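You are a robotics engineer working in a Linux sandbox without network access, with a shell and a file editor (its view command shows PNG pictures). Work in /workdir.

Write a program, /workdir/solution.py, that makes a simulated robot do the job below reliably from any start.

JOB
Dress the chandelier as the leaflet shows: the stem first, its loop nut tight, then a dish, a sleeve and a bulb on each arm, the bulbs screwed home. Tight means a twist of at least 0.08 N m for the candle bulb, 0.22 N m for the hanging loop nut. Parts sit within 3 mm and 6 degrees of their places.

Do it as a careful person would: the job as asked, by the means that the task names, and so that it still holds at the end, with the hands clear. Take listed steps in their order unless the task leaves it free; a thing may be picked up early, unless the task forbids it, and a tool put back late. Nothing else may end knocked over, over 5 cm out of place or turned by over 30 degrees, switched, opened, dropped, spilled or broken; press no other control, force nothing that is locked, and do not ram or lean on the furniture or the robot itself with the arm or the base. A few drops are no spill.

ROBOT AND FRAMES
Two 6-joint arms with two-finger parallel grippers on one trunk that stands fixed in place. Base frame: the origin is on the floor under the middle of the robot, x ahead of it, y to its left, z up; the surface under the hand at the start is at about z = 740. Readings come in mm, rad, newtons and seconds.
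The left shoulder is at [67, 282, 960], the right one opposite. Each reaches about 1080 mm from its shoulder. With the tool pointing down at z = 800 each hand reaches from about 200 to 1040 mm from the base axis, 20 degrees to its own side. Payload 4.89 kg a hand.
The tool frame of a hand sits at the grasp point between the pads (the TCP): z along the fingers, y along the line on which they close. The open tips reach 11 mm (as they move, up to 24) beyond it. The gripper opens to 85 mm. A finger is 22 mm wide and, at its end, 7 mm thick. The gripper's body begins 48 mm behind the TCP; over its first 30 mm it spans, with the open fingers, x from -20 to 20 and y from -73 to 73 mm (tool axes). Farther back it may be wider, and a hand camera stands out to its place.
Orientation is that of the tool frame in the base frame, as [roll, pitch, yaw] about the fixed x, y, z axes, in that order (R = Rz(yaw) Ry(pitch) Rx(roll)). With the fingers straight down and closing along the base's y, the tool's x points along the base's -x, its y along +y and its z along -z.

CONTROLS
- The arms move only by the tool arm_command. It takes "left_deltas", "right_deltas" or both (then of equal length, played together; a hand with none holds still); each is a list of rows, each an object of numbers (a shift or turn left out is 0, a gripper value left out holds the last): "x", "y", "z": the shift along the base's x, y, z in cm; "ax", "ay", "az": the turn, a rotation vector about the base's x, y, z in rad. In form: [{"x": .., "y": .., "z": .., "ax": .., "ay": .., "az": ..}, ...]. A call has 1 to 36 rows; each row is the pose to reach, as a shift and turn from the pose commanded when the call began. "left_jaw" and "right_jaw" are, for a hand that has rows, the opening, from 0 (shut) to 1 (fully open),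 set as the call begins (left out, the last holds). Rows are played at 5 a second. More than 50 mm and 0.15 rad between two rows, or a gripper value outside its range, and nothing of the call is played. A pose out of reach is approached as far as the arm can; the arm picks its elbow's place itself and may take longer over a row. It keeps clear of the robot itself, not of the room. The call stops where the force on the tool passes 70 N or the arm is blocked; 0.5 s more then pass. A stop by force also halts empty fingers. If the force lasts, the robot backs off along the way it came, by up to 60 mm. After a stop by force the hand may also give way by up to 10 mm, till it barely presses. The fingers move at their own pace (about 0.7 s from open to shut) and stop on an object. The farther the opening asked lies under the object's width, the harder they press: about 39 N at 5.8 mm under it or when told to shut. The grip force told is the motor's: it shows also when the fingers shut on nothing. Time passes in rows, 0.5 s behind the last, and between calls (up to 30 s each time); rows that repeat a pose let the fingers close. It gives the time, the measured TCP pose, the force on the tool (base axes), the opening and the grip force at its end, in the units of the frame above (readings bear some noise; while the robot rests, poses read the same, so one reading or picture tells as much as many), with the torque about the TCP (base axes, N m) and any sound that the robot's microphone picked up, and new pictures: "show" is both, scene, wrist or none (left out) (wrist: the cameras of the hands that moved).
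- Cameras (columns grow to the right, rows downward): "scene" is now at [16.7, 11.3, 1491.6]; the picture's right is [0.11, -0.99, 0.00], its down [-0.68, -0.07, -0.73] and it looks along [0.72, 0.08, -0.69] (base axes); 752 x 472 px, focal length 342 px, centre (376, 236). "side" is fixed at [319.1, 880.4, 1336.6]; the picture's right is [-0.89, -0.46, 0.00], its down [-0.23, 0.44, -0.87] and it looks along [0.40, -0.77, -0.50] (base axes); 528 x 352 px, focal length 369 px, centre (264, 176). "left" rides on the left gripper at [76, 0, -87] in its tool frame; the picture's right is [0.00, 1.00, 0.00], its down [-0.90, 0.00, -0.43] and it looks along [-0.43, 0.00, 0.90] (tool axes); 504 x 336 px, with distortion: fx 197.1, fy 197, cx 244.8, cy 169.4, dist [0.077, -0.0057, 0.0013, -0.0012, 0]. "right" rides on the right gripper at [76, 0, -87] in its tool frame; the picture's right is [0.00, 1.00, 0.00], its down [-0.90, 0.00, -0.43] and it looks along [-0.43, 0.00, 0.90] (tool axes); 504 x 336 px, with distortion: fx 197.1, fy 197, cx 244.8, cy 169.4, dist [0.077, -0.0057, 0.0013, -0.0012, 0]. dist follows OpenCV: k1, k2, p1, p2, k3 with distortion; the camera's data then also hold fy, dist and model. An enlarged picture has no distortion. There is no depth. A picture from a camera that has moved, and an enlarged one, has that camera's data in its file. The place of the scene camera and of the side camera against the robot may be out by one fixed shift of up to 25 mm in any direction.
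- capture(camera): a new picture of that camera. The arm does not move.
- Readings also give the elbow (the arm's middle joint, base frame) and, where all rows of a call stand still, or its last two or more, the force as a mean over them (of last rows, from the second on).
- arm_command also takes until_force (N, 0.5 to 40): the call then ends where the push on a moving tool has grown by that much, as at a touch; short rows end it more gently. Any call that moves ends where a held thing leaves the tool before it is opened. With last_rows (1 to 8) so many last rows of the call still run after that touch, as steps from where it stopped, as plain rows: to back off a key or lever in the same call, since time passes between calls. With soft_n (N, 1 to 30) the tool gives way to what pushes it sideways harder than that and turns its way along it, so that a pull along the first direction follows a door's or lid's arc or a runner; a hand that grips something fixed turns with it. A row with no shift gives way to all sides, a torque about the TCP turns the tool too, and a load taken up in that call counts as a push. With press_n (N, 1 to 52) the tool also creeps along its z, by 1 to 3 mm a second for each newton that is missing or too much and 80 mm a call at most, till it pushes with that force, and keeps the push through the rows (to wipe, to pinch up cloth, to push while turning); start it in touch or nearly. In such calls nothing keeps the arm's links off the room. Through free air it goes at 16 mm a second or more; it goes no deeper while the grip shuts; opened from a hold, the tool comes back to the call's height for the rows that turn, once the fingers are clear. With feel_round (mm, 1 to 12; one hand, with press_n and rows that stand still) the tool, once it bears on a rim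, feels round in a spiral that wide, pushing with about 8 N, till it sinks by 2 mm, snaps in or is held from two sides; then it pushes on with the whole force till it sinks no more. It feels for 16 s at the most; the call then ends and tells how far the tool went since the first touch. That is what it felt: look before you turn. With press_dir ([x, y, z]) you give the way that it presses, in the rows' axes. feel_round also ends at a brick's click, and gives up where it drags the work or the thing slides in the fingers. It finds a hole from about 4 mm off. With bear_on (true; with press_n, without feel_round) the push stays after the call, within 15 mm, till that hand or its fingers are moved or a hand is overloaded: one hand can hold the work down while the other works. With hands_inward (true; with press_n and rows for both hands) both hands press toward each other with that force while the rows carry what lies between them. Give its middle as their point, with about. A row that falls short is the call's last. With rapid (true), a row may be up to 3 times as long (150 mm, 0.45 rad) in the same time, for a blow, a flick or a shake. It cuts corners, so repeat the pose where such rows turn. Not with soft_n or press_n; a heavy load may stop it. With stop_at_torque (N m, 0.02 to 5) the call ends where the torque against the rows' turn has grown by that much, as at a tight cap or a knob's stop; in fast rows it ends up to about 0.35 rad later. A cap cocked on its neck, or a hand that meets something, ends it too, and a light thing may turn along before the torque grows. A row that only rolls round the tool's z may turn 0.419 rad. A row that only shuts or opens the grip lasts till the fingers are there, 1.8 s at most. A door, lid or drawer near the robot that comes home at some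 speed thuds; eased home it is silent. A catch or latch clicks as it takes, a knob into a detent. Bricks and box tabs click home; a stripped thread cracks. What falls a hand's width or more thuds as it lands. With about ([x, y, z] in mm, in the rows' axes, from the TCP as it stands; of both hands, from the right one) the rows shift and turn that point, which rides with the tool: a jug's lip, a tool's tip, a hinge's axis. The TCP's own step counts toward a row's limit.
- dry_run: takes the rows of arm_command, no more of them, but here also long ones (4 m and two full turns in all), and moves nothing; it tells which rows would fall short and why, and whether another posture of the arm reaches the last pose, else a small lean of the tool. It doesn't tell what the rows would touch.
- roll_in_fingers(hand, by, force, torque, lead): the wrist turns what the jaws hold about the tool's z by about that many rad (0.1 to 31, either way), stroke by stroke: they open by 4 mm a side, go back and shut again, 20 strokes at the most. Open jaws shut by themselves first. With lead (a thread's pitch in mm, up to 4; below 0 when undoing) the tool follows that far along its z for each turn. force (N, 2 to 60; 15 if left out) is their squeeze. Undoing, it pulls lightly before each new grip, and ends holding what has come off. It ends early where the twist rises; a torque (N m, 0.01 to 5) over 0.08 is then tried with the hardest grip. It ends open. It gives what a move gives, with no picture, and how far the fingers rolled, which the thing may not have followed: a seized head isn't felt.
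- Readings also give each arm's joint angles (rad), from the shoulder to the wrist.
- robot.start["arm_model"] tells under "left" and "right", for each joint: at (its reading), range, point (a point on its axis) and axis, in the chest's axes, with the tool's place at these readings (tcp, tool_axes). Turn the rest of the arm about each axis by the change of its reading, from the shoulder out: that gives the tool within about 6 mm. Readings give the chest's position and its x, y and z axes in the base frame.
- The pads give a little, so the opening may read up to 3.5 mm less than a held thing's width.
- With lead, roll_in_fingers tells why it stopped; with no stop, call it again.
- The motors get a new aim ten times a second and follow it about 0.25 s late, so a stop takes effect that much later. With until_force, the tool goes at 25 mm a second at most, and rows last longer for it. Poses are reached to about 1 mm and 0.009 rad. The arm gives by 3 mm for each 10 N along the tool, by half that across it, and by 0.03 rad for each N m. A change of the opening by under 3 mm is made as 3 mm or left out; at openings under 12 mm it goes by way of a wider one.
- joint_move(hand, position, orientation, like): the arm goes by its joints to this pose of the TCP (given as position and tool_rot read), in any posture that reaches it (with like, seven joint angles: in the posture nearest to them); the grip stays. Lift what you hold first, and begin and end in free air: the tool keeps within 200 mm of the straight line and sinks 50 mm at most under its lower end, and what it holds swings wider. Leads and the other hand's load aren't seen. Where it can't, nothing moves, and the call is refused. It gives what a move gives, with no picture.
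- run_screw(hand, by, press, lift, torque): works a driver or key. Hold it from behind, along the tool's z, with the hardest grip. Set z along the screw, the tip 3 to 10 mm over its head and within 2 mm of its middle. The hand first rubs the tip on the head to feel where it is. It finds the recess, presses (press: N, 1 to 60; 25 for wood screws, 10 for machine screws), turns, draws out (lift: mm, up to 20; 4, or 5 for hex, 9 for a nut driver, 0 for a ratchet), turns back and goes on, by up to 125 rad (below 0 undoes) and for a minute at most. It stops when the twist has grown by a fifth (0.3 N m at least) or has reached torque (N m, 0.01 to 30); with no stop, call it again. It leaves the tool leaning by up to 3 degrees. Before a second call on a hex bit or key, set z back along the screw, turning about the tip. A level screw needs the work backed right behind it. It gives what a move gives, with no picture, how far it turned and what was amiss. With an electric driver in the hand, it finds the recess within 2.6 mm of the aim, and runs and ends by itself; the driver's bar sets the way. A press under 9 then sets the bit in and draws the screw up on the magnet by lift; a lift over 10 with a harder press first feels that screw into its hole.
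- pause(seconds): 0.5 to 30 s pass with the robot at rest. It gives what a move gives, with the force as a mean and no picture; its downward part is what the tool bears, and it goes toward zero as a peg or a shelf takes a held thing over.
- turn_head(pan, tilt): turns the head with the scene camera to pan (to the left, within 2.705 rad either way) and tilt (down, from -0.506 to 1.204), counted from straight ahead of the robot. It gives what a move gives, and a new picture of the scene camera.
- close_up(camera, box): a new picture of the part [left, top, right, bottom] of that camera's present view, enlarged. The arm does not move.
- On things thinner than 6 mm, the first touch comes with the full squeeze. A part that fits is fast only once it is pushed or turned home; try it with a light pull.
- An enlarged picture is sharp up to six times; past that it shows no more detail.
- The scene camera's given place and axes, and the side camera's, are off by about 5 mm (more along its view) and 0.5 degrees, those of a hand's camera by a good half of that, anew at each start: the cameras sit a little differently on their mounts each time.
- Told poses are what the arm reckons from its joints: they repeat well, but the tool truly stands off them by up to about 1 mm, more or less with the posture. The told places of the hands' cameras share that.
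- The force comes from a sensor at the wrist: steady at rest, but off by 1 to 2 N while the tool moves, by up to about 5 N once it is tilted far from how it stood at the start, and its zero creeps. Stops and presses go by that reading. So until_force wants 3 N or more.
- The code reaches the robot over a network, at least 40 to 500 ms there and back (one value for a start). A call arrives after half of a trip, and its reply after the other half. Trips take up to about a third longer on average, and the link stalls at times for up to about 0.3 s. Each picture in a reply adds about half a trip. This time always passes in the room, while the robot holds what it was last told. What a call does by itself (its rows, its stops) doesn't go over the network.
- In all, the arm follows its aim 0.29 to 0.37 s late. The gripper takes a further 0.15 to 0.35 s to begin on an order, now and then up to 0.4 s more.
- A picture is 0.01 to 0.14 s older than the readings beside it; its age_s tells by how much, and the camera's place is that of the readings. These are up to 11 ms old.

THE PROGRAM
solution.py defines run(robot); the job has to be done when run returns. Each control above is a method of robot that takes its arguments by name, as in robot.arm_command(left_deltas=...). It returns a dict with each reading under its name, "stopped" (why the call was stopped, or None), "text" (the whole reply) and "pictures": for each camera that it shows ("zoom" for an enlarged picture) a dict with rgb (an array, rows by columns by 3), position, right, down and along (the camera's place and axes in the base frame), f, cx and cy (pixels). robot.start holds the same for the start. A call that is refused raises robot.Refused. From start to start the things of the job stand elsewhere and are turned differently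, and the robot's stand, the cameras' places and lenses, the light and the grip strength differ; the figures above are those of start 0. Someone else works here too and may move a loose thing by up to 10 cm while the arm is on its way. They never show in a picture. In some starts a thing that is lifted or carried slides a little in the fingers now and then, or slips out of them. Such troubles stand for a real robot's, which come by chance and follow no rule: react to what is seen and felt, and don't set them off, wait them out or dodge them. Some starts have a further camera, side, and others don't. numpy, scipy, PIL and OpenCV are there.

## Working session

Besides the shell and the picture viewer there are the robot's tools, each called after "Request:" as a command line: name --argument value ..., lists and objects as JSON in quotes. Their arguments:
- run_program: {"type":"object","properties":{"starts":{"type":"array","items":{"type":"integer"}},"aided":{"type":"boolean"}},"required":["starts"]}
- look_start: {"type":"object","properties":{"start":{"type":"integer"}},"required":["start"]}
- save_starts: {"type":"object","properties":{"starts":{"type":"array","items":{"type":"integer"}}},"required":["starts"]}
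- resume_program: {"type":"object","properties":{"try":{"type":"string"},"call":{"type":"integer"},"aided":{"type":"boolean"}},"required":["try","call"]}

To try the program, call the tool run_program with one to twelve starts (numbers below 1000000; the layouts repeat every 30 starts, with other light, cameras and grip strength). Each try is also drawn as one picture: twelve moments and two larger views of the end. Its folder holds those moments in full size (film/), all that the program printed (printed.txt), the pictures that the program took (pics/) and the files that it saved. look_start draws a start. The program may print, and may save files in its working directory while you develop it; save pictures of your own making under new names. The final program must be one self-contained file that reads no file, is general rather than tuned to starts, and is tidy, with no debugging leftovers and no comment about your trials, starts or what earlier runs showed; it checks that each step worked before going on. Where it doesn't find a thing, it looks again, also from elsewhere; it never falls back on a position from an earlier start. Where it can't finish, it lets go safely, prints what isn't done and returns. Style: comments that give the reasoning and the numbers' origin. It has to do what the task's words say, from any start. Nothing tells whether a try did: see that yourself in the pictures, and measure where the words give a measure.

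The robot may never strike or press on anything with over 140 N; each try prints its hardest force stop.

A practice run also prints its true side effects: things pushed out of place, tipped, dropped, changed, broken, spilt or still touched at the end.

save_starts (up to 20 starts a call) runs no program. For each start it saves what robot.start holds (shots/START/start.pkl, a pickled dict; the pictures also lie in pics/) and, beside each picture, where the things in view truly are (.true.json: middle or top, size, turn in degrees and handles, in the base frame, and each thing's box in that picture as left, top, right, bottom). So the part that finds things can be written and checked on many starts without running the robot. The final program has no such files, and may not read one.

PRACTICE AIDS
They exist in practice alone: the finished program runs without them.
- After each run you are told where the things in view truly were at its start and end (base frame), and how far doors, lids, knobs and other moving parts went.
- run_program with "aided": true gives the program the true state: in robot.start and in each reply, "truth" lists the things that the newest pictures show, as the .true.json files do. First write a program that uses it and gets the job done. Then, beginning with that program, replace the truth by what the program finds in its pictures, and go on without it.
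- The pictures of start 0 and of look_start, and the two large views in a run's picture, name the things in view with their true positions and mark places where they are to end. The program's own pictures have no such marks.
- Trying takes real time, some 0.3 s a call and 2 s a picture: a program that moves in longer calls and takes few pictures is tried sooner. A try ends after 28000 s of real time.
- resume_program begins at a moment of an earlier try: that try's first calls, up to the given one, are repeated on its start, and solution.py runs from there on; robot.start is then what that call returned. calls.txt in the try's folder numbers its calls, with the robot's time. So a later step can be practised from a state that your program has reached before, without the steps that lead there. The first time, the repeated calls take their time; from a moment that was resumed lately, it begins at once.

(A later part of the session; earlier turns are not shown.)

```bash
cd /workdir && cat src/d_job.py; cat src/devlog.py; cat src/dev3.py
```

```text
# ---------------------------------------------------------------------------
# The job.
# ---------------------------------------------------------------------------

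STEM = ('collar', 'vase', 'bead', 'crown')
# Where each part's foot ends, over the bench. The stem's parts stack up from the ball.
SEAT = {'collar': 80, 'vase': 95, 'bead': 150, 'crown': 185, 'nut': 200, 'dish': 80, 'sleeve': 84, 'bulb': 129.5}
PITCH = {'nut': 1.5, 'bulb': 2.8}
HOVER = 75.0  # the hand and what it holds travel over the tallest loose part
AZIMUTHS = np.arange(-30, 331, 5.0)


def clockwise_run(able, side):
    """For each of a hand's azimuths, how many able ones follow it in a clockwise turn."""
    run = np.zeros(len(able))
    for index in range(len(able))[::-side][1:]:
        run[index] = able[index] * able[index + side] * (run[index + side] + 1)
    return run


@dataclass
class Pick:
    hand: Hand
    grip: np.ndarray
    hover: np.ndarray
    opening: float
    room: float


class Job(Bench):
    def room(self, hand, ways, posts, opening, load=None):
        """For each way (ways, poses, 5), the least gap along it; far below zero where the arm cannot follow it."""
        room = np.full(len(ways), -99.0)
        able = hand.reaches(ways).all(1)
        if able.any():
            room[able] = hand.clearance(ways[able].reshape(-1, 5), posts, opening, load).reshape(able.sum(), -1).min(1)
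        return room

    # -- choosing how to take a part and how to bring it

    def bringing(self, hand, load, target):
        """The azimuth from which a held part is best lowered onto the rod or a socket, and the room that it leaves."""
        kind, azimuths = load.kind, -hand.side * AZIMUTHS
        top = target.at(HEIGHT[target.kind])
        lowest = TABLE + SEAT[kind] + {'collar': 8, 'nut': 10, 'bulb': 6}.get(kind, 0)
        heights = np.r_[np.linspace(lowest, top[2], 5), top[2] + 20]
        ways = np.stack([carrying(load, np.r_[top[:2], height], azimuths) for height in heights], 1)
        room = self.room(hand, ways, self.posts(), 2 * RADIUS[kind] + 12)
        others = self.room(hand, ways, self.posts(near=top), 2 * RADIUS[kind] + 12)
        # Of the azimuths that leave enough room, one in the midst of others that do, and with the wrist not wound up.
        merit = np.minimum(others, 12) + ndimage.uniform_filter1d(np.clip(others, 0, 25), 5) / 8 - 0.02 * AZIMUTHS
        if kind in PITCH:  # a thread is started by a clockwise turn, which wants room as well
            merit += 0.02 * AZIMUTHS + 0.3 * np.minimum(clockwise_run(np.minimum(others, room + 8) > 8, hand.side), 14)
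        best = np.argmax(np.where(room > 0, merit, -999))
        return azimuths[best], min(others[best], room[best] + 8)

    def taking(self, hand, thing, tilt):
        """The best grip at this tilt. Under an arm of the frame the hand comes and goes on a slant."""
        posts, own, width = self.posts(but=thing), np.array(thing.posts()), 2 * RADIUS[thing.kind]
        azimuths = -hand.side * AZIMUTHS
        if thing.kind == 'nut':  # its ring is wider than its body, so the ring must lie along the pads
            azimuths = azimuths[np.abs(np.cos(np.radians(azimuths - thing.loop))) > 0.72]
        grips = np.array([grip_pose(thing, azimuth, tilt) for azimuth in azimuths])
        room = self.room(hand, grips[:, None], posts, width + 14)
        slants = [(0, 0)] if thing.kind in RACK_FOOT else [(0, 0), (-30, 0), (30, 0), (-60, 0), (0, 25), (0, -25), (-40, 25), (-40, -25)]
        best = Pick(hand, None, None, 0, -99.0)
        for index in np.argsort(0.01 * np.abs(azimuths) - np.minimum(room, 15))[:8]:
            grip = grips[index]
            for ahead, aside in slants:
                if min(room[index], 12) - 0.03 * np.hypot(ahead, aside) <= best.room:
                    continue
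                hover = shifted(grip, HOVER, ahead) + np.r_[aside * heading(grip[3] + 90), 0, 0]
                way = between([grip, hover], 10)[None]
                gap = min(12, self.room(hand, way, posts, width + 14)[0], self.room(hand, way, own, width + 14)[0] + 8)
                if thing.kind not in RACK_FOOT:
                    load = load_of(thing, grip[:3], tool_axes(grip))
                    gap = min(gap, self.room(hand, way[:, 1:], posts, width, load)[0] + 2)
                if gap - 0.03 * np.hypot(ahead, aside) > best.room:
                    best = Pick(hand, grip, hover, width + 14, gap - 0.03 * np.hypot(ahead, aside))
        return best

    def plan(self, thing, target):
        best, merit = None, -99.0
        for hand, tilt in itertools.product(self.hands, (35, 40, 30, 45, 25, 50)):
            # At 35 to 40 degrees the camera looks straight down through the held part; the nearer hand comes first.
            cost = 0.15 * abs(tilt - 37) + 2 * (hand.side * (thing.foot - self.frame.base)[1] < 0)
            if 12 - cost <= merit:
                continue
            pick = self.taking(hand, thing, tilt)
            if pick.grip is not None:
                cost += 2 * (abs(pick.grip[3]) > 150)  # the hand would have to turn round and back
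            if pick.room - cost > merit:
                room = self.bringing(hand, load_of(thing, pick.grip[:3], tool_axes(pick.grip)), target)[1]
                if min(pick.room, room) - cost > merit:
                    best, merit = pick, min(pick.room, room) - cost
        return best, merit

    # -- taking

    def find(self, kind):
        """The loose parts of this kind; where none is known, the hands look for one from place after place."""
        hands = self.hands if kind in ('dish', 'sleeve') else self.hands[::-1]
        for number, hand in itertools.product(range(len(LOOKOUTS)), hands):
            if any(thing.kind == kind for thing in self.loose):
                break
            view = self.survey(hand, number)
            self.note(view, view.eye, 500)
        return [thing for thing in self.loose if thing.kind == kind]

    def take(self, kind, target):
        for _ in range(4):
            things = sorted(self.find(kind), key=lambda thing: thing.foot[0])
            if not things:
                raise Trouble(f'no {kind} was found')
            options = []
            for thing in things:
                options.append((*self.plan(thing, target), thing))
                if options[-1][1] > 7:
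                    break
            pick, merit, thing = max(options, key=lambda option: option[1])
            if merit < -4:
                raise Trouble(f'the {kind} cannot be reached')
            hand = pick.hand
            log('plan', thing, hand.name, pick.grip[3:], (pick.hover - pick.grip)[:2], merit)
            self.go(hand, pick.hover, pick.opening)
            # Things get moved while the arm is on its way, so the last look is from right above.
            view = hand.look(thing.at(GRIP_HEIGHT[kind]), 1.5)
            seen = [other for other in self.note(view, thing.foot, 140) if other in self.loose and other.kind == kind
                    and np.linalg.norm((other.foot - thing.foot)[:2]) < 6]
            if seen:
                break
            log('not there', view.number, self.loose)
            self.loose = [other for other in self.loose if other is not thing]
        else:
            raise Trouble(f'the {kind} was not where it had been seen')
        shift, thing = np.r_[(seen[0].foot - thing.foot)[:2], 0, 0, 0], seen[0]
        thing.foot[2] = TABLE + RACK_FOOT.get(kind, 0)
        grip, hover = pick.grip + shift, pick.hover + shift
        stopped = hand.move(grip, step=5, until_force=10)
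        if stopped and hand.position[2] > grip[2] + 3:
            hand.move(hover, step=15)
            raise Trouble(f'the fingers met something on their way down to the {kind}')
        hand.play([hand.pose], opening=0)
        log('shut', view.number, thing, hand.position - grip[:3], 'w', hand.opening, hand.read('grip_force'), hand.read('wrist_force'))
        self.loose.remove(thing)
        hand.holds(thing)
        if hand.has_load():
            hand.move(hover, step=15)
        self.check_load(hand)
        return hand

    def check_load(self, hand):
        if not hand.has_load():
            kind, hand.load = hand.load.kind, None
            log('LOST', kind, hand.pose, hand.opening, hand.reading['stopped'])
            raise Trouble(f'the {kind} is not in the fingers')

    # -- putting on

    def line_up(self, hand, target):
        """Measure the held part and its target in one picture, so that the camera's and the arm's errors cancel."""
        azimuth, room = self.bringing(hand, hand.load, target)
        top = target.at(HEIGHT[target.kind])
        self.go(hand, shifted(carrying(hand.load, top, azimuth)[0], 16, -52))
        self.check_load(hand)
        guess = hand.held()
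        view = hand.look((guess.at(GRIP_HEIGHT[guess.kind]) + top) / 2, 2.2)
        held = view.fit(guess, 8, lift=3, lean=2)
        mark = Thing('tip', top - HEIGHT['tip'] * UP) if target.kind == 'rod' else target
        seen = view.fit(mark, 2.5)
        log('beside', view.number, 'az', azimuth, room, 'held', held.foot - guess.foot, np.degrees(held.axis[:2]), held.score, 'target', (seen.foot - mark.foot)[:2], seen.score, 'w', hand.opening)
        if held.score > 0.4:
            hand.holds(held)
        if seen.score > 0.4:
            top = top + seen.foot - mark.foot
        return carrying(hand.load, top, azimuth)[0]

    def lower(self, hand, entry, depth, slack=3.0):
        """Go down from the entry pose by the depth; where the part bears on a rim, feel for the hole."""
        hand.move(shifted(entry, 16, -10), shifted(entry, 6), step=20)
        goal, feels = shifted(entry, -depth), 0
        for _ in range(5):
            stopped = hand.move(goal, step=5, until_force=7, settle=0)
            sunk = entry[2] - hand.position[2]
            log('down', sunk, 'of', depth, (hand.position - entry[:3])[:2], hand.read('wrist_force'), 'w', hand.opening, (stopped or '')[-60:])
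            self.check_load(hand)
            if not stopped or sunk > depth - slack:
                return sunk
            if sunk < 4:
                hand.play([hand.pose] * 2, press_n=8, feel_round=3, press_dir=[0, 0, -1])
                log('feel', entry[2] - hand.position[2], (hand.position - entry[:3])[:2], hand.read('wrist_force'), hand.reading['stopped'], hand.reading['text'][:300])
                goal[:2] = hand.position[:2]
        raise Trouble(f'the {hand.load.kind} does not go on')

    def release(self, hand, rise):
        hand.play([hand.pose] * 2, opening=2 * RADIUS[hand.load.kind] + 12)
        hand.load = None
        hand.move(shifted(hand.pose, rise), step=25)

    def put_on(self, kind, target):
        hand = self.take(kind, target)
        entry = self.line_up(hand, target)
        top = target.at(HEIGHT[target.kind])
        depth = top[2] - TABLE - SEAT[kind]
        # The rod would meet the camera before the collar is down; it slides the last few mm by itself.
        sunk = self.lower(hand, entry, depth - 8 if kind == 'collar' else depth + 3, 6)
        thing = Thing(kind, np.r_[top[:2], TABLE + SEAT[kind]])
        self.release(hand, sunk + 25)
        view = hand.look(thing.at(HEIGHT[kind]), 3)
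        seen = view.fit(thing, 2, lift=5)
        log('after', view.number, seen.foot - thing.foot, seen.score, np.ravel(view.match(seen)) * 10)
        self.fitted.append(thing)

    # -- screwing

    def turning(self, thing, azimuth, tilt):
        """The pose that holds a bulb by its widest, or the nut by its body, with the TCP on its axis."""
        return np.r_[thing.at(54 if thing.kind == 'bulb' else 28), azimuth, tilt]

    def arc(self, hand, poses, thing, opening):
        """Of these poses round the thing, the longest run that the hand can sweep: its first and last azimuth."""
        ways = np.stack([poses - [0, 0, thing.foot[2] - TABLE - SEAT[thing.kind], 0, 0], poses], 1)
        able = self.room(hand, ways, self.posts(near=thing.foot), opening) > 8
        runs, count = ndimage.label(able)
        if not count:
            return 0.0, 0.0
        azimuths = poses[runs == 1 + np.argmax(np.bincount(runs)[1:]), 3]
        return azimuths.max(), azimuths.min()

    def twist(self, hand, axis):
        """The torque against a clockwise turn about the upright through this point, with the sensor's bias."""
        return (hand.read('ft_torque') + np.cross((hand.position - axis) / 1000, hand.read('wrist_force')))[2]

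    def sweep(self, hand, thing, angle, step=8.0, **options):
        """Turn the hand clockwise about the thing's axis, sinking with its thread."""
        start, count = hand.pose, int(np.ceil(abs(angle) / step))
        rows = []
        for turned in np.linspace(0, angle, count + 1)[1:]:
            arm = Rotation.from_euler('z', -turned, degrees=True).apply(start[:3] - thing.foot)
            rows.append(np.r_[thing.foot + arm - PITCH[thing.kind] * turned / 360 * UP, start[3] - turned, start[4]])
        stopped = hand.play(rows + rows[-1:] * 2, **options)
        turned = start[3] - hand.pose[3]
        thing.foot = thing.foot - PITCH[thing.kind] * turned / 360 * UP
        thing.foot[2] = max(thing.foot[2], TABLE + SEAT[thing.kind])
        thing.loop -= turned
        return stopped

    def start_thread(self, kind, target):
        hand = self.take(kind, target)
        entry = self.line_up(hand, target)
        hand.move(shifted(entry, 16, -10), shifted(entry, 6), step=20)
        stopped = hand.move(shifted(entry, -12), step=2, until_force=5, settle=0)
        log('down', entry[2] - hand.position[2], (hand.position - entry[:3])[:2], hand.read('wrist_force'), (stopped or '')[-60:])
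        hand.move(shifted(hand.pose, -1.5), settle=2); log('pressed', entry[2] - hand.position[2], hand.read('wrist_force'), hand.read('ft_torque') * 100)
        thing = replace(hand.held(), axis=UP.copy())
        poses = carrying(hand.load, thing.foot, -hand.side * AZIMUTHS)
        high, low = self.arc(hand, poses[np.abs(poses[:, 3] - hand.pose[3]) < 100], thing, 2 * RADIUS[kind] + 12)
        stopped = self.sweep(hand, thing, hand.pose[3] - low, 5)
        log('first', high, low, hand.pose, entry[2] - hand.position[2], hand.read('wrist_force'), hand.read('ft_torque') * 100, stopped)
        thing.foot[:2] = target.foot[:2]
        self.release(hand, 50)
        view = hand.look(thing.at(40), 3)
        seen = view.fit(thing, 5, lift=5)
        log('after', view.number, seen.foot - thing.foot, seen.score, thing)
        self.fitted.append(thing)
        return thing

    def screw(self, thing):
        opening = 46
        options = []
        for hand, tilt in itertools.product(self.hands, (0, 10, 20, 30, 35, 40, 45, 50)):
            poses = np.array([self.turning(thing, azimuth, tilt) for azimuth in -hand.side * AZIMUTHS])
            options.append((*self.arc(hand, poses, thing, opening), tilt, hand))
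        high, low, tilt, hand = max(options, key=lambda option: option[0] - option[1] - option[2] / 5)
        log('arc', hand.name, high, low, tilt)
        rest = min(high, low, key=abs)
        self.go(hand, shifted(self.turning(thing, rest, max(tilt, 20)), 45), opening + 10)
        view = hand.look(thing.at(40), 2.5)
        seen = view.fit(thing, 4, lift=3)
        log('look', view.number, seen.foot - thing.foot, seen.score, hand.pose)
        hand.move(self.turning(thing, rest, tilt), step=15)
        total = 0
        for stroke in range(25):
            first = high
            if thing.kind == 'nut':
                first -= (high - thing.loop - 30) % 180 * ((high - thing.loop + 30) % 180 > 60)
            hand.move(self.turning(thing, first, tilt), turn=23 if tilt == 0 else 8, opening=opening, settle=3)
            zero = self.twist(hand, thing.foot); f0 = hand.read('wrist_force')
            hand.play([hand.pose], opening=0)
            f1, t1 = hand.read('wrist_force') - f0, self.twist(hand, thing.foot) - zero
            stopped = self.sweep(hand, thing, first - low, 12 if tilt == 0 else 6, stop_at_torque=0.05 if tilt == 0 else 0.1)
            total += first - hand.pose[3]
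            log('stroke', stroke, 'w', hand.opening, f1, 100 * t1, 'az', first, hand.pose[3], round(total), 'z', thing.foot[2], hand.read('wrist_force') - f0, 100 * (self.twist(hand, thing.foot) - zero), (stopped or '')[:70])
            if stopped:
                curve = []
                for _ in range(25):
                    if hand.pose[3] < low - 3: break
                    self.sweep(hand, thing, 2)
                    curve.append(round(100 * (self.twist(hand, thing.foot) - zero)))
                    if curve[-1] > (20 if thing.kind == 'bulb' else 40) or len(curve) > 3 and max(curve[-3:]) < 5: break
                log('curve', curve)
            held = self.twist(hand, thing.foot)
            hand.play([hand.pose] * 3, opening=opening)
            if stopped:
                log('released', 100 * (held - self.twist(hand, thing.foot)))
                if held - self.twist(hand, thing.foot) > (0.12 if thing.kind == 'bulb' else 0.25): break
        hand.move(self.turning(thing, rest, tilt), turn=23 if tilt == 0 else 8)
        hand.move(shifted(self.turning(thing, rest, max(tilt, 20)), 45), step=15)
        view = hand.look(thing.at(40), 2.5)
        seen = view.fit(thing, 4, lift=3)
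        log('look', view.number, seen.foot - thing.foot, seen.score, thing)


import pickle, time, os, copy
np.set_printoptions(precision=1, suppress=True, linewidth=250)
DATA=[]; ROBOT=[]; TRUTH={}
def fmt(a):
    if isinstance(a,Thing): return '%s%s s%.2f%s%s'%(a.kind,a.foot,a.score,'' if a.axis[2]>.9999 else ' ax%s'%np.degrees(a.axis[:2]),' loop%d'%a.loop if a.kind=='nut' else '')
    if isinstance(a,(float,np.floating)): return '%.2f'%a
    if isinstance(a,(list,tuple)): return '['+', '.join(map(fmt,a))+']'
    return str(a)
NOW=[0]
def log(*a): print('%d'%NOW[0],*map(fmt,a))
class Spy:
    def __init__(s,r): s.r=r; s.start=r.start; s.Refused=r.Refused; s.n=0
    def __getattr__(s,name):
        def f(**k):
            out=getattr(s.r,name)(**k); s.n+=1; s.last=out; NOW[0]=out.get('t',NOW[0])
            for key in ('sound','sounds','heard'):
                if out.get(key): log('SOUND',out[key])
            return out
        return f
def _look(self,point,zoom):
    out=self.robot.close_up(camera=self.name,box=self.box(point,zoom)); p=out['pictures']['zoom']
    v=View(p,self.position,self.axes,self.opening,self.mount)
    q=dict(p); q['rgb']=cv2.imencode('.png',p['rgb'])[1]
    import inspect
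    d=dict(tag=inspect.stack()[1].function,hand=self.name,pics=[q],pose=np.r_[self.position,self.pose[3:]],axes=self.axes,opening=self.opening,mount=self.mount.copy(),truth=out.get('truth'),t=NOW[0],call=self.robot.n,load=_td(self.load))
    v.number=len(DATA); DATA.append(0); v.truth=out.get('truth')
    with open('views.pkl','ab') as f: pickle.dump(d,f)
    return v
Hand.look=_look
import base64
def _td(t): return None if t is None else dict(t.__dict__)
def checkpoint(b,tag):
    r=b.hands[0].robot
    start={k:v for k,v in r.start.items() if k not in ('pictures','truth')}
    start['pictures']={k:{**{q:p[q] for q in ('cx','cy','f')},'shape':p['rgb'].shape if 'rgb' in p else p['shape']} for k,p in r.start['pictures'].items()}
    s=dict(start=start,n=r.n,frame=b.frame.__dict__,loose=list(map(_td,b.loose)),fitted=list(map(_td,b.fitted)),racks=b.racks,hands=[dict(mount=h.mount,aim=h.aim,load=_td(h.load),reading={k:v for k,v in h.reading.items() if k not in('pictures','truth')}) for h in b.hands])
    pickle.dump(s,open('ck_%s.pkl'%tag,'wb')); log('CK',tag,r.n)
def restore(robot,text):
    s=pickle.loads(base64.b64decode(text)); robot=Spy(robot); robot.start=s['start']; robot.n=s['n']
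    for p in robot.start['pictures'].values(): p['rgb']=np.zeros(p['shape'],'u1')
    b=Job(robot); b.frame=Frame(**s['frame']); b.loose=[Thing(**t) for t in s['loose']]; b.fitted=[Thing(**t) for t in s['fitted']]; b.racks=s['racks']
    for h,d in zip(b.hands,s['hands']): h.mount,h.aim,h.reading=d['mount'],d['aim'],d['reading']; h.load=d['load'] and Thing(**d['load'])
    return b
def run(robot):
    robot=Spy(robot); b=Job(robot)
    for h in b.hands: h.move(b.lookout(h))
    views=b.find_frame(); b.calibrate(b.circle_frame())
    for v,h in zip(views[:2],b.hands): v.correct(h.mount); b.note(v,v.eye,500)
    def attempt(f,*a):
        for i in range(2):
            try: return f(*a)
            except Trouble as e:
                log('TROUBLE',e)
                for h in b.hands:
                    if h.load: return None
                    h.move(shifted(h.pose,20),opening=70)
    checkpoint(b,'calib')
    for kind in STEM: attempt(b.put_on,kind,b.frame.rod())
    checkpoint(b,'stem')
    t=attempt(b.start_thread,'nut',b.frame.rod())
    checkpoint(b,'nut0')
    if t: attempt(b.screw,t)
    checkpoint(b,'nut')
    for arm in (0,1):
        for kind in ('dish','sleeve'): attempt(b.put_on,kind,b.frame.socket(arm))
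        t=attempt(b.start_thread,'bulb',b.frame.socket(arm))
        checkpoint(b,'bulb%d'%arm)
        if t: attempt(b.screw,t)
    h=b.hands[0]; b.survey(h,1)
```

```bash
cd /workdir && cat mock.py; cat lab.py; cat ed.py; cat resume.sh; cat t6.py; cat t8.py; ls runs runs/014_start25; nproc; free -g
```

```text
"""Kinematic smoke test of solution.py: python3 mock.py [-v] starts..."""
import sys,pickle,time,os,traceback,numpy as np
from scipy.spatial.transform import Rotation as Rot
from truth import things
os.makedirs('/tmp/mock',exist_ok=True)
verbose='-v' in sys.argv
def one(s):
    G={'__name__':'sol'}; import types; m=types.ModuleType('sol'); sys.modules['sol']=m; G=m.__dict__
    exec(compile(open('/workdir/solution.py').read(),'solution.py','exec'),G)
    Thing=G['Thing']; L,S=things(s); base=np.r_[S,740.]
    world=[Thing(k,np.r_[c[:2],740+G['RACK_FOOT'].get(k,0)]) for k,c in L if k!='bulb']+[Thing('bulb',base+[x,y,3.5]) for x,y in((50,-261),(50,-325),(50,-389),(110,-293),(110,-357))]
    rng=np.random.default_rng(s)
    for _ in range(999):
        p=base+[rng.uniform(-200,-20),rng.uniform(-450,-150),0]
        if all(np.linalg.norm((p-t.foot)[:2])>85 for t in world): break
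    world.append(Thing('nut',p,loop=rng.uniform(0,180)))
    class R:
        class Refused(Exception): pass
        def __init__(r):
            r.start=pickle.load(open(f'/workdir/shots/{s}/start.pkl','rb')); r.s={k:v for k,v in r.start.items() if k!='pictures'}; r.held={}; r.calls=0; r.pics=0; r.turn={}
        def arm_command(r,**k):
            r.calls+=1; r.s=dict(r.s); r.s['stopped']=None; r.s['text']=''; r.s['t']+=.7
            for h in('left','right'):
                rows=k.get(h+'_deltas')
                if not rows: continue
                assert 1<=len(rows)<=36
                p=np.array(r.s[h+'_position'],float); A=Rot.from_euler('xyz',r.s[h+'_tool_rot']); r.s['t']+=.2*len(rows)
                if h+'_jaw' in k:
                    w=85*k[h+'_jaw']; near=[t for t in world if np.linalg.norm((t.foot-p)[:2])<20 and -5<p[2]-t.foot[2]<62]
                    near.sort(key=lambda t:abs(p[2]-t.foot[2]-G['GRIP_HEIGHT'][t.kind]-8))
                    if near and w<2*G['RADIUS'][near[0].kind]-1: w=2*G['RADIUS'][near[0].kind]; r.held[h]=near[0]
                    else: r.held.pop(h,None); r.s[h+'_ft_torque']=[0,0,0]
                    r.s[h+'_gripper_width']=w
                lp,la=np.zeros(3),Rot.identity(); t=r.held.get(h)
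                for row in rows:
                    d=10*np.array([row.get(c,0) for c in 'xyz']); a=Rot.from_rotvec([row.get(c,0) for c in('ax','ay','az')])
                    rv=(a*la.inv()).as_rotvec(); n=np.linalg.norm(rv); roll=n>0 and abs(rv@(a*A).as_matrix()[:,2])/n>.9999
                    assert np.linalg.norm(d-lp)<=50*(3 if k.get('rapid') else 1) and n<=(.45 if k.get('rapid') else .419 if roll else .15),(d-lp,n)
                    if t:
                        foot=p+d+(a*la.inv()).apply(t.foot-p-lp); seat=740+G['SEAT'][t.kind]
                        on=min(np.linalg.norm((foot-base)[:2]),abs(np.linalg.norm((foot-base)[:2])-125))<3
                        floor=seat+({'nut':9,'bulb':7.5}.get(t.kind,0) if not r.turn.get(id(t)) else 0)
                        if on and 'until_force' in k and foot[2]<floor-1 and foot[2]>floor-30: r.s['stopped']='touch'; break
                        if on and t.kind in('nut','bulb') and seat-2<foot[2]<seat+12:
                            r.turn[id(t)]=r.turn.get(id(t),0)-np.degrees(rv[2])
                            if r.turn[id(t)]>(2000 if t.kind=='nut' else 1030):
                                r.s[h+'_ft_torque']=[0,0,.5]
                                if 'stop_at_torque' in k: r.s['stopped']='torque'
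                        t.foot=foot; t.axis=(a*la.inv()).apply(t.axis); t.loop+=np.degrees(rv[2])
                    lp,la=d,a
                    if r.s['stopped']: break
                r.s[h+'_position']=list(p+lp); r.s[h+'_tool_rot']=list((la*A).as_euler('xyz'))
            return r.s
        def pause(r,seconds): r.s=dict(r.s); r.s['t']+=seconds; return r.s
    robot=R()
    class V:
        number=0
        def __init__(v,hand): v.eye=hand.position+hand.axes@G['CAMERA']; robot.pics+=1; v.held=robot.held.get(hand.name)
        def correct(v,m): pass
        def hide(v,b): pass
        def turn_loop(v,n,*a): return n
        def match(v,t,*a): return np.array([[.8 if t.kind in('socket','ball') or any(o.kind==t.kind and np.linalg.norm(o.foot-t.foot)<12 for o in world) else 0],[1.]])
        def fit(v,t,*a,**k): return G['replace'](t,score=.8,foot=t.foot.copy())
        def search(v,t,reach,step,*a):
            return [G['replace'](o,score=.8,foot=o.foot.copy()) for o in world if o.kind==t.kind and np.abs(o.foot-t.foot)[:2].max()<reach and abs(o.foot[2]-t.foot[2])<5]
    G['Hand'].look=lambda self,p,z: V(self)
    B=G['Bench']
    def ff(self):
        views=[self.survey(h,0) for h in self.hands]+[self.survey(self.hands[0],1)]; self.frame=G['Frame'](base.copy(),0.); return views
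    B.find_frame=ff; B.calibrate=lambda self,views: None
    G['checkpoint']=lambda *a: None
    lines=[]; old=G.get('log')
    if not verbose: G['log']=lambda *a: (print(s,*map(G['fmt'],a)) if a[0] in('TROUBLE','SHORT','arc') and (a[0]!='arc' or '-a' in sys.argv) else None)
    t0=time.process_time()
    try: G['run'](robot)
    except Exception: traceback.print_exc()
    print(s,'sim %.0f s, cpu %.0f s, calls %d, pics %d, on frame %d'%(robot.s['t'],time.process_time()-t0,robot.calls,robot.pics,sum(t.foot[2]>810 for t in world)))
for s in sys.argv[1:]:
    if s[0]!='-': one(int(s))
import pickle,sys
exec(''.join(open('/workdir/src/'+f).read() for f in ('a_model.py','b_vision.py','c_bench.py','d_job.py')))
from mont import mont
np.set_printoptions(precision=2, suppress=True, linewidth=200)
def mkview(d,i=0,mount=np.zeros(6)):
    p=dict(d['pics'][i]); p['rgb']=cv2.imdecode(p['rgb'],1)
    if 'dist' in p:
        K=np.array([[p['f'],0,p['cx']-.5],[0,p['fy'],p['cy']-.5],[0,0,1]]); K2=K.copy(); K2[1,1]=p['f']
        p['rgb']=cv2.undistort(p['rgb'],K,np.array(p['dist']),None,K2)
    v=View(p,d['pose'][:3],d['axes'],d['opening'],d.get('mount',mount)); v.rgb=p['rgb']; return v
def draw(v,things,s=2,crop=None,label=True):
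    im=cv2.resize(v.rgb[:,:,::-1],None,fx=s,fy=s,interpolation=cv2.INTER_CUBIC)
    for t in things:
        P,N,F=outline(t,v.eye)
        for (u,w),f in zip((v.project(P)+.5)*s-.5,F):
            if abs(u)<1e4 and abs(w)<1e4: cv2.circle(im,(int(u*16),int(w*16)),20,(0,255,0) if f else (0,0,255),-1,cv2.LINE_AA,4)
        if label:
            u,w=np.clip(v.project(t.foot)*s,-1e4,1e4); cv2.putText(im,'%s %.2f'%(t.kind,t.score),(int(u)+10,int(w)+10),0,.5,(0,255,255),1)
    return im
import glob
def views(run):
    f=open(glob.glob('/workdir/runs/%s/views.pkl'%run)[0],'rb'); out=[]
    while True:
        try: out.append(pickle.load(f))
        except EOFError: return out
def log(*a): print(*a)
class F:
    def __init__(s,p): s.p='/workdir/src/'+p; s.s=open(s.p).read()
    def rep(s,a,b):
        assert s.s.count(a)==1,(a,s.s.count(a)); s.s=s.s.replace(a,b); s.save()
    def cut(s,a,b,new):
        i=s.s.index(a); j=s.s.index(b,i) if b else len(s.s); s.s=s.s[:i]+new+s.s[j:]; s.save()
    def save(s): open(s.p,'w').write(s.s)
#!/bin/sh
# resume.sh RUN TAG script.py : builds solution.py with the checkpoint as CK
cd /workdir; python3 -c "
import base64,pickle
d=open('runs/$1/ck_$2.pkl','rb').read(); print('call',pickle.loads(d)['n']); open('src/ck.py','w').write('CK=%r\n'%base64.b64encode(d))"
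./build.sh ck.py $3
from lab import *
import time
ims=[]; acc={}
for run in sys.argv[1:]:
    V=views(run)
    class R: start=pickle.load(open(f'/workdir/shots/1/start.pkl','rb'))
    b=Bench(R); b.frame=Frame(np.array([839,33,740.]),0)
    b.calibrate([(int(d['hand']=='right'),mkview(d)) for d in V[3:9]])
    for n,d in enumerate(V):
        d['mount']=b.hands[d['hand']=='right'].mount; v=mkview(d); t0=time.time()
        found=b.note(v,v.eye,500 if n<15 else 200)
        tr=[(t['name'].split()[-1],np.array(t['centre'])) for t in d['truth']]
        out=[]
        for t in b.loose:
            if not any(t is f for f in found): continue
            e=min([(t.foot-c)[:2] for k,c in tr if k==t.kind],key=np.linalg.norm,default=np.array([99,99]))
            out.append('%s %.2f'%(t.kind[:3],t.score)+('' if np.linalg.norm(e)<1.5 or t.kind=='nut' or t.kind=='bulb' and np.linalg.norm(e)>50 else str(e.round())) +('L%d'%t.loop if t.kind=='nut' else ''))
            if n>=15 or n<3:
                P,N,o,w=v.edges(t,2.5); r=np.linalg.norm((P-t.foot)[:,:2],axis=1); z=P[:,2]-t.foot[2]; S=SECTIONS[t.kind]
                for rr,zz,oo,ww in zip(r,z,o,w):
                    k=np.argmin(np.hypot(*(S-[rr,zz]).T))
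                    if ww>.7 and np.hypot(*(S[k]-[rr,zz]))<.1: acc.setdefault((t.kind,k,tuple(S[k].tolist())),[]).append(oo)
            if n>=15 and np.linalg.norm((t.foot-d['pose'][:3])[:2])<(20 if t.kind!='nut' else 150) :
                u,w=v.project(t.at(HEIGHT[t.kind]/2)); im=draw(v,[t],4,label=False); ims.append(cv2.getRectSubPix(im,(400,400),(4*u,4*w)))
        print(n,d['hand'][0],'%.1fs'%(time.time()-t0),len(b.loose),', '.join(out))
for k in sorted(acc):
    if len(acc[k])>25: print(k[0],k[2],len(acc[k]),np.percentile(acc[k],[25,50,75]))
cv2.imwrite('v/a.png',mont(ims[:24],6,(330,330)))
from lab import *
from truth import things
import time
def mk(s):
    class R: start=pickle.load(open(f'/workdir/shots/{s}/start.pkl','rb'))
    b=Job(R); L,S=things(s); b.frame=Frame(np.r_[S,740.],0)
    b.loose=[Thing(k,np.r_[c[:2],740+RACK_FOOT.get(k,0)]) for k,c in L if k!='bulb']+[Thing('bulb',b.frame.base+[x,y,3.5]) for x,y in((50,-261),(50,-325),(50,-389),(110,-293),(110,-357))]
    for k in RACK_FOOT: b.racks[k]=[t.foot for t in b.loose if t.kind==k]
    return b
if __name__=='__main__':
  for s in map(int,sys.argv[1:]):
    b=mk(s); out=[]; t0=time.time()
    for kind,arm in [(k,None) for k in STEM]+[(k,a) for k in('dish','sleeve','bulb') for a in (0,1,4,2,3)]:
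        target=b.frame.rod() if arm is None else b.frame.socket(arm); opts=[]
        for t in sorted([t for t in b.loose if t.kind==kind],key=lambda t:t.foot[0]):
            opts.append((*b.plan(t,target),t))
            if opts[-1][1]>7: break
        p,m,t=max(opts,key=lambda o:o[1])
        if p is None: out.append(kind+' NONE'); continue
        az,room=b.bringing(p.hand,load_of(t,p.grip[:3],tool_axes(p.grip)),target)
        if m<7 or len(sys.argv)<3: out.append('%s%s %s %d/%d%s r%.0f>%d r%.0f'%(kind[:3],'' if arm is None else arm,p.hand.name[0],p.grip[3],p.grip[4],'' if np.allclose(p.hover[:2],p.grip[:2]) else '*',p.room,az,room))
        b.loose.remove(t); b.fitted.append(Thing(kind,np.r_[target.foot[:2],740+SEAT[kind]]))
        if kind=='crown': b.fitted.append(Thing('nut',np.r_[target.foot[:2],940]))
    print(s,'%.0fs'%(time.time()-t0),'; '.join(out))
runs:
003_start0
004_start1
005_start1
006_start1
007_start0
007_start11
007_start2
007_start21
007_start25
007_start4
008_start1
009_start17
009_start3
009_start6
009_start8
010_start0
010_start1
010_start21
010_start3
011_start1
012_start1
013_start0
013_start1
013_start25
013_start3
014_start0
014_start1
014_start25
014_start3

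runs/014_start25:
calls.txt
ck_bulb0.pkl
ck_bulb1.pkl
ck_calib.pkl
ck_nut.pkl
ck_nut0.pkl
ck_stem.pkl
film
film.png
pics
printed.txt
solution.py
views.pkl
2
               total        used        free      shared  buff/cache   available
Mem:               3           0           3           0           0           3
Swap:              0           0           0
```

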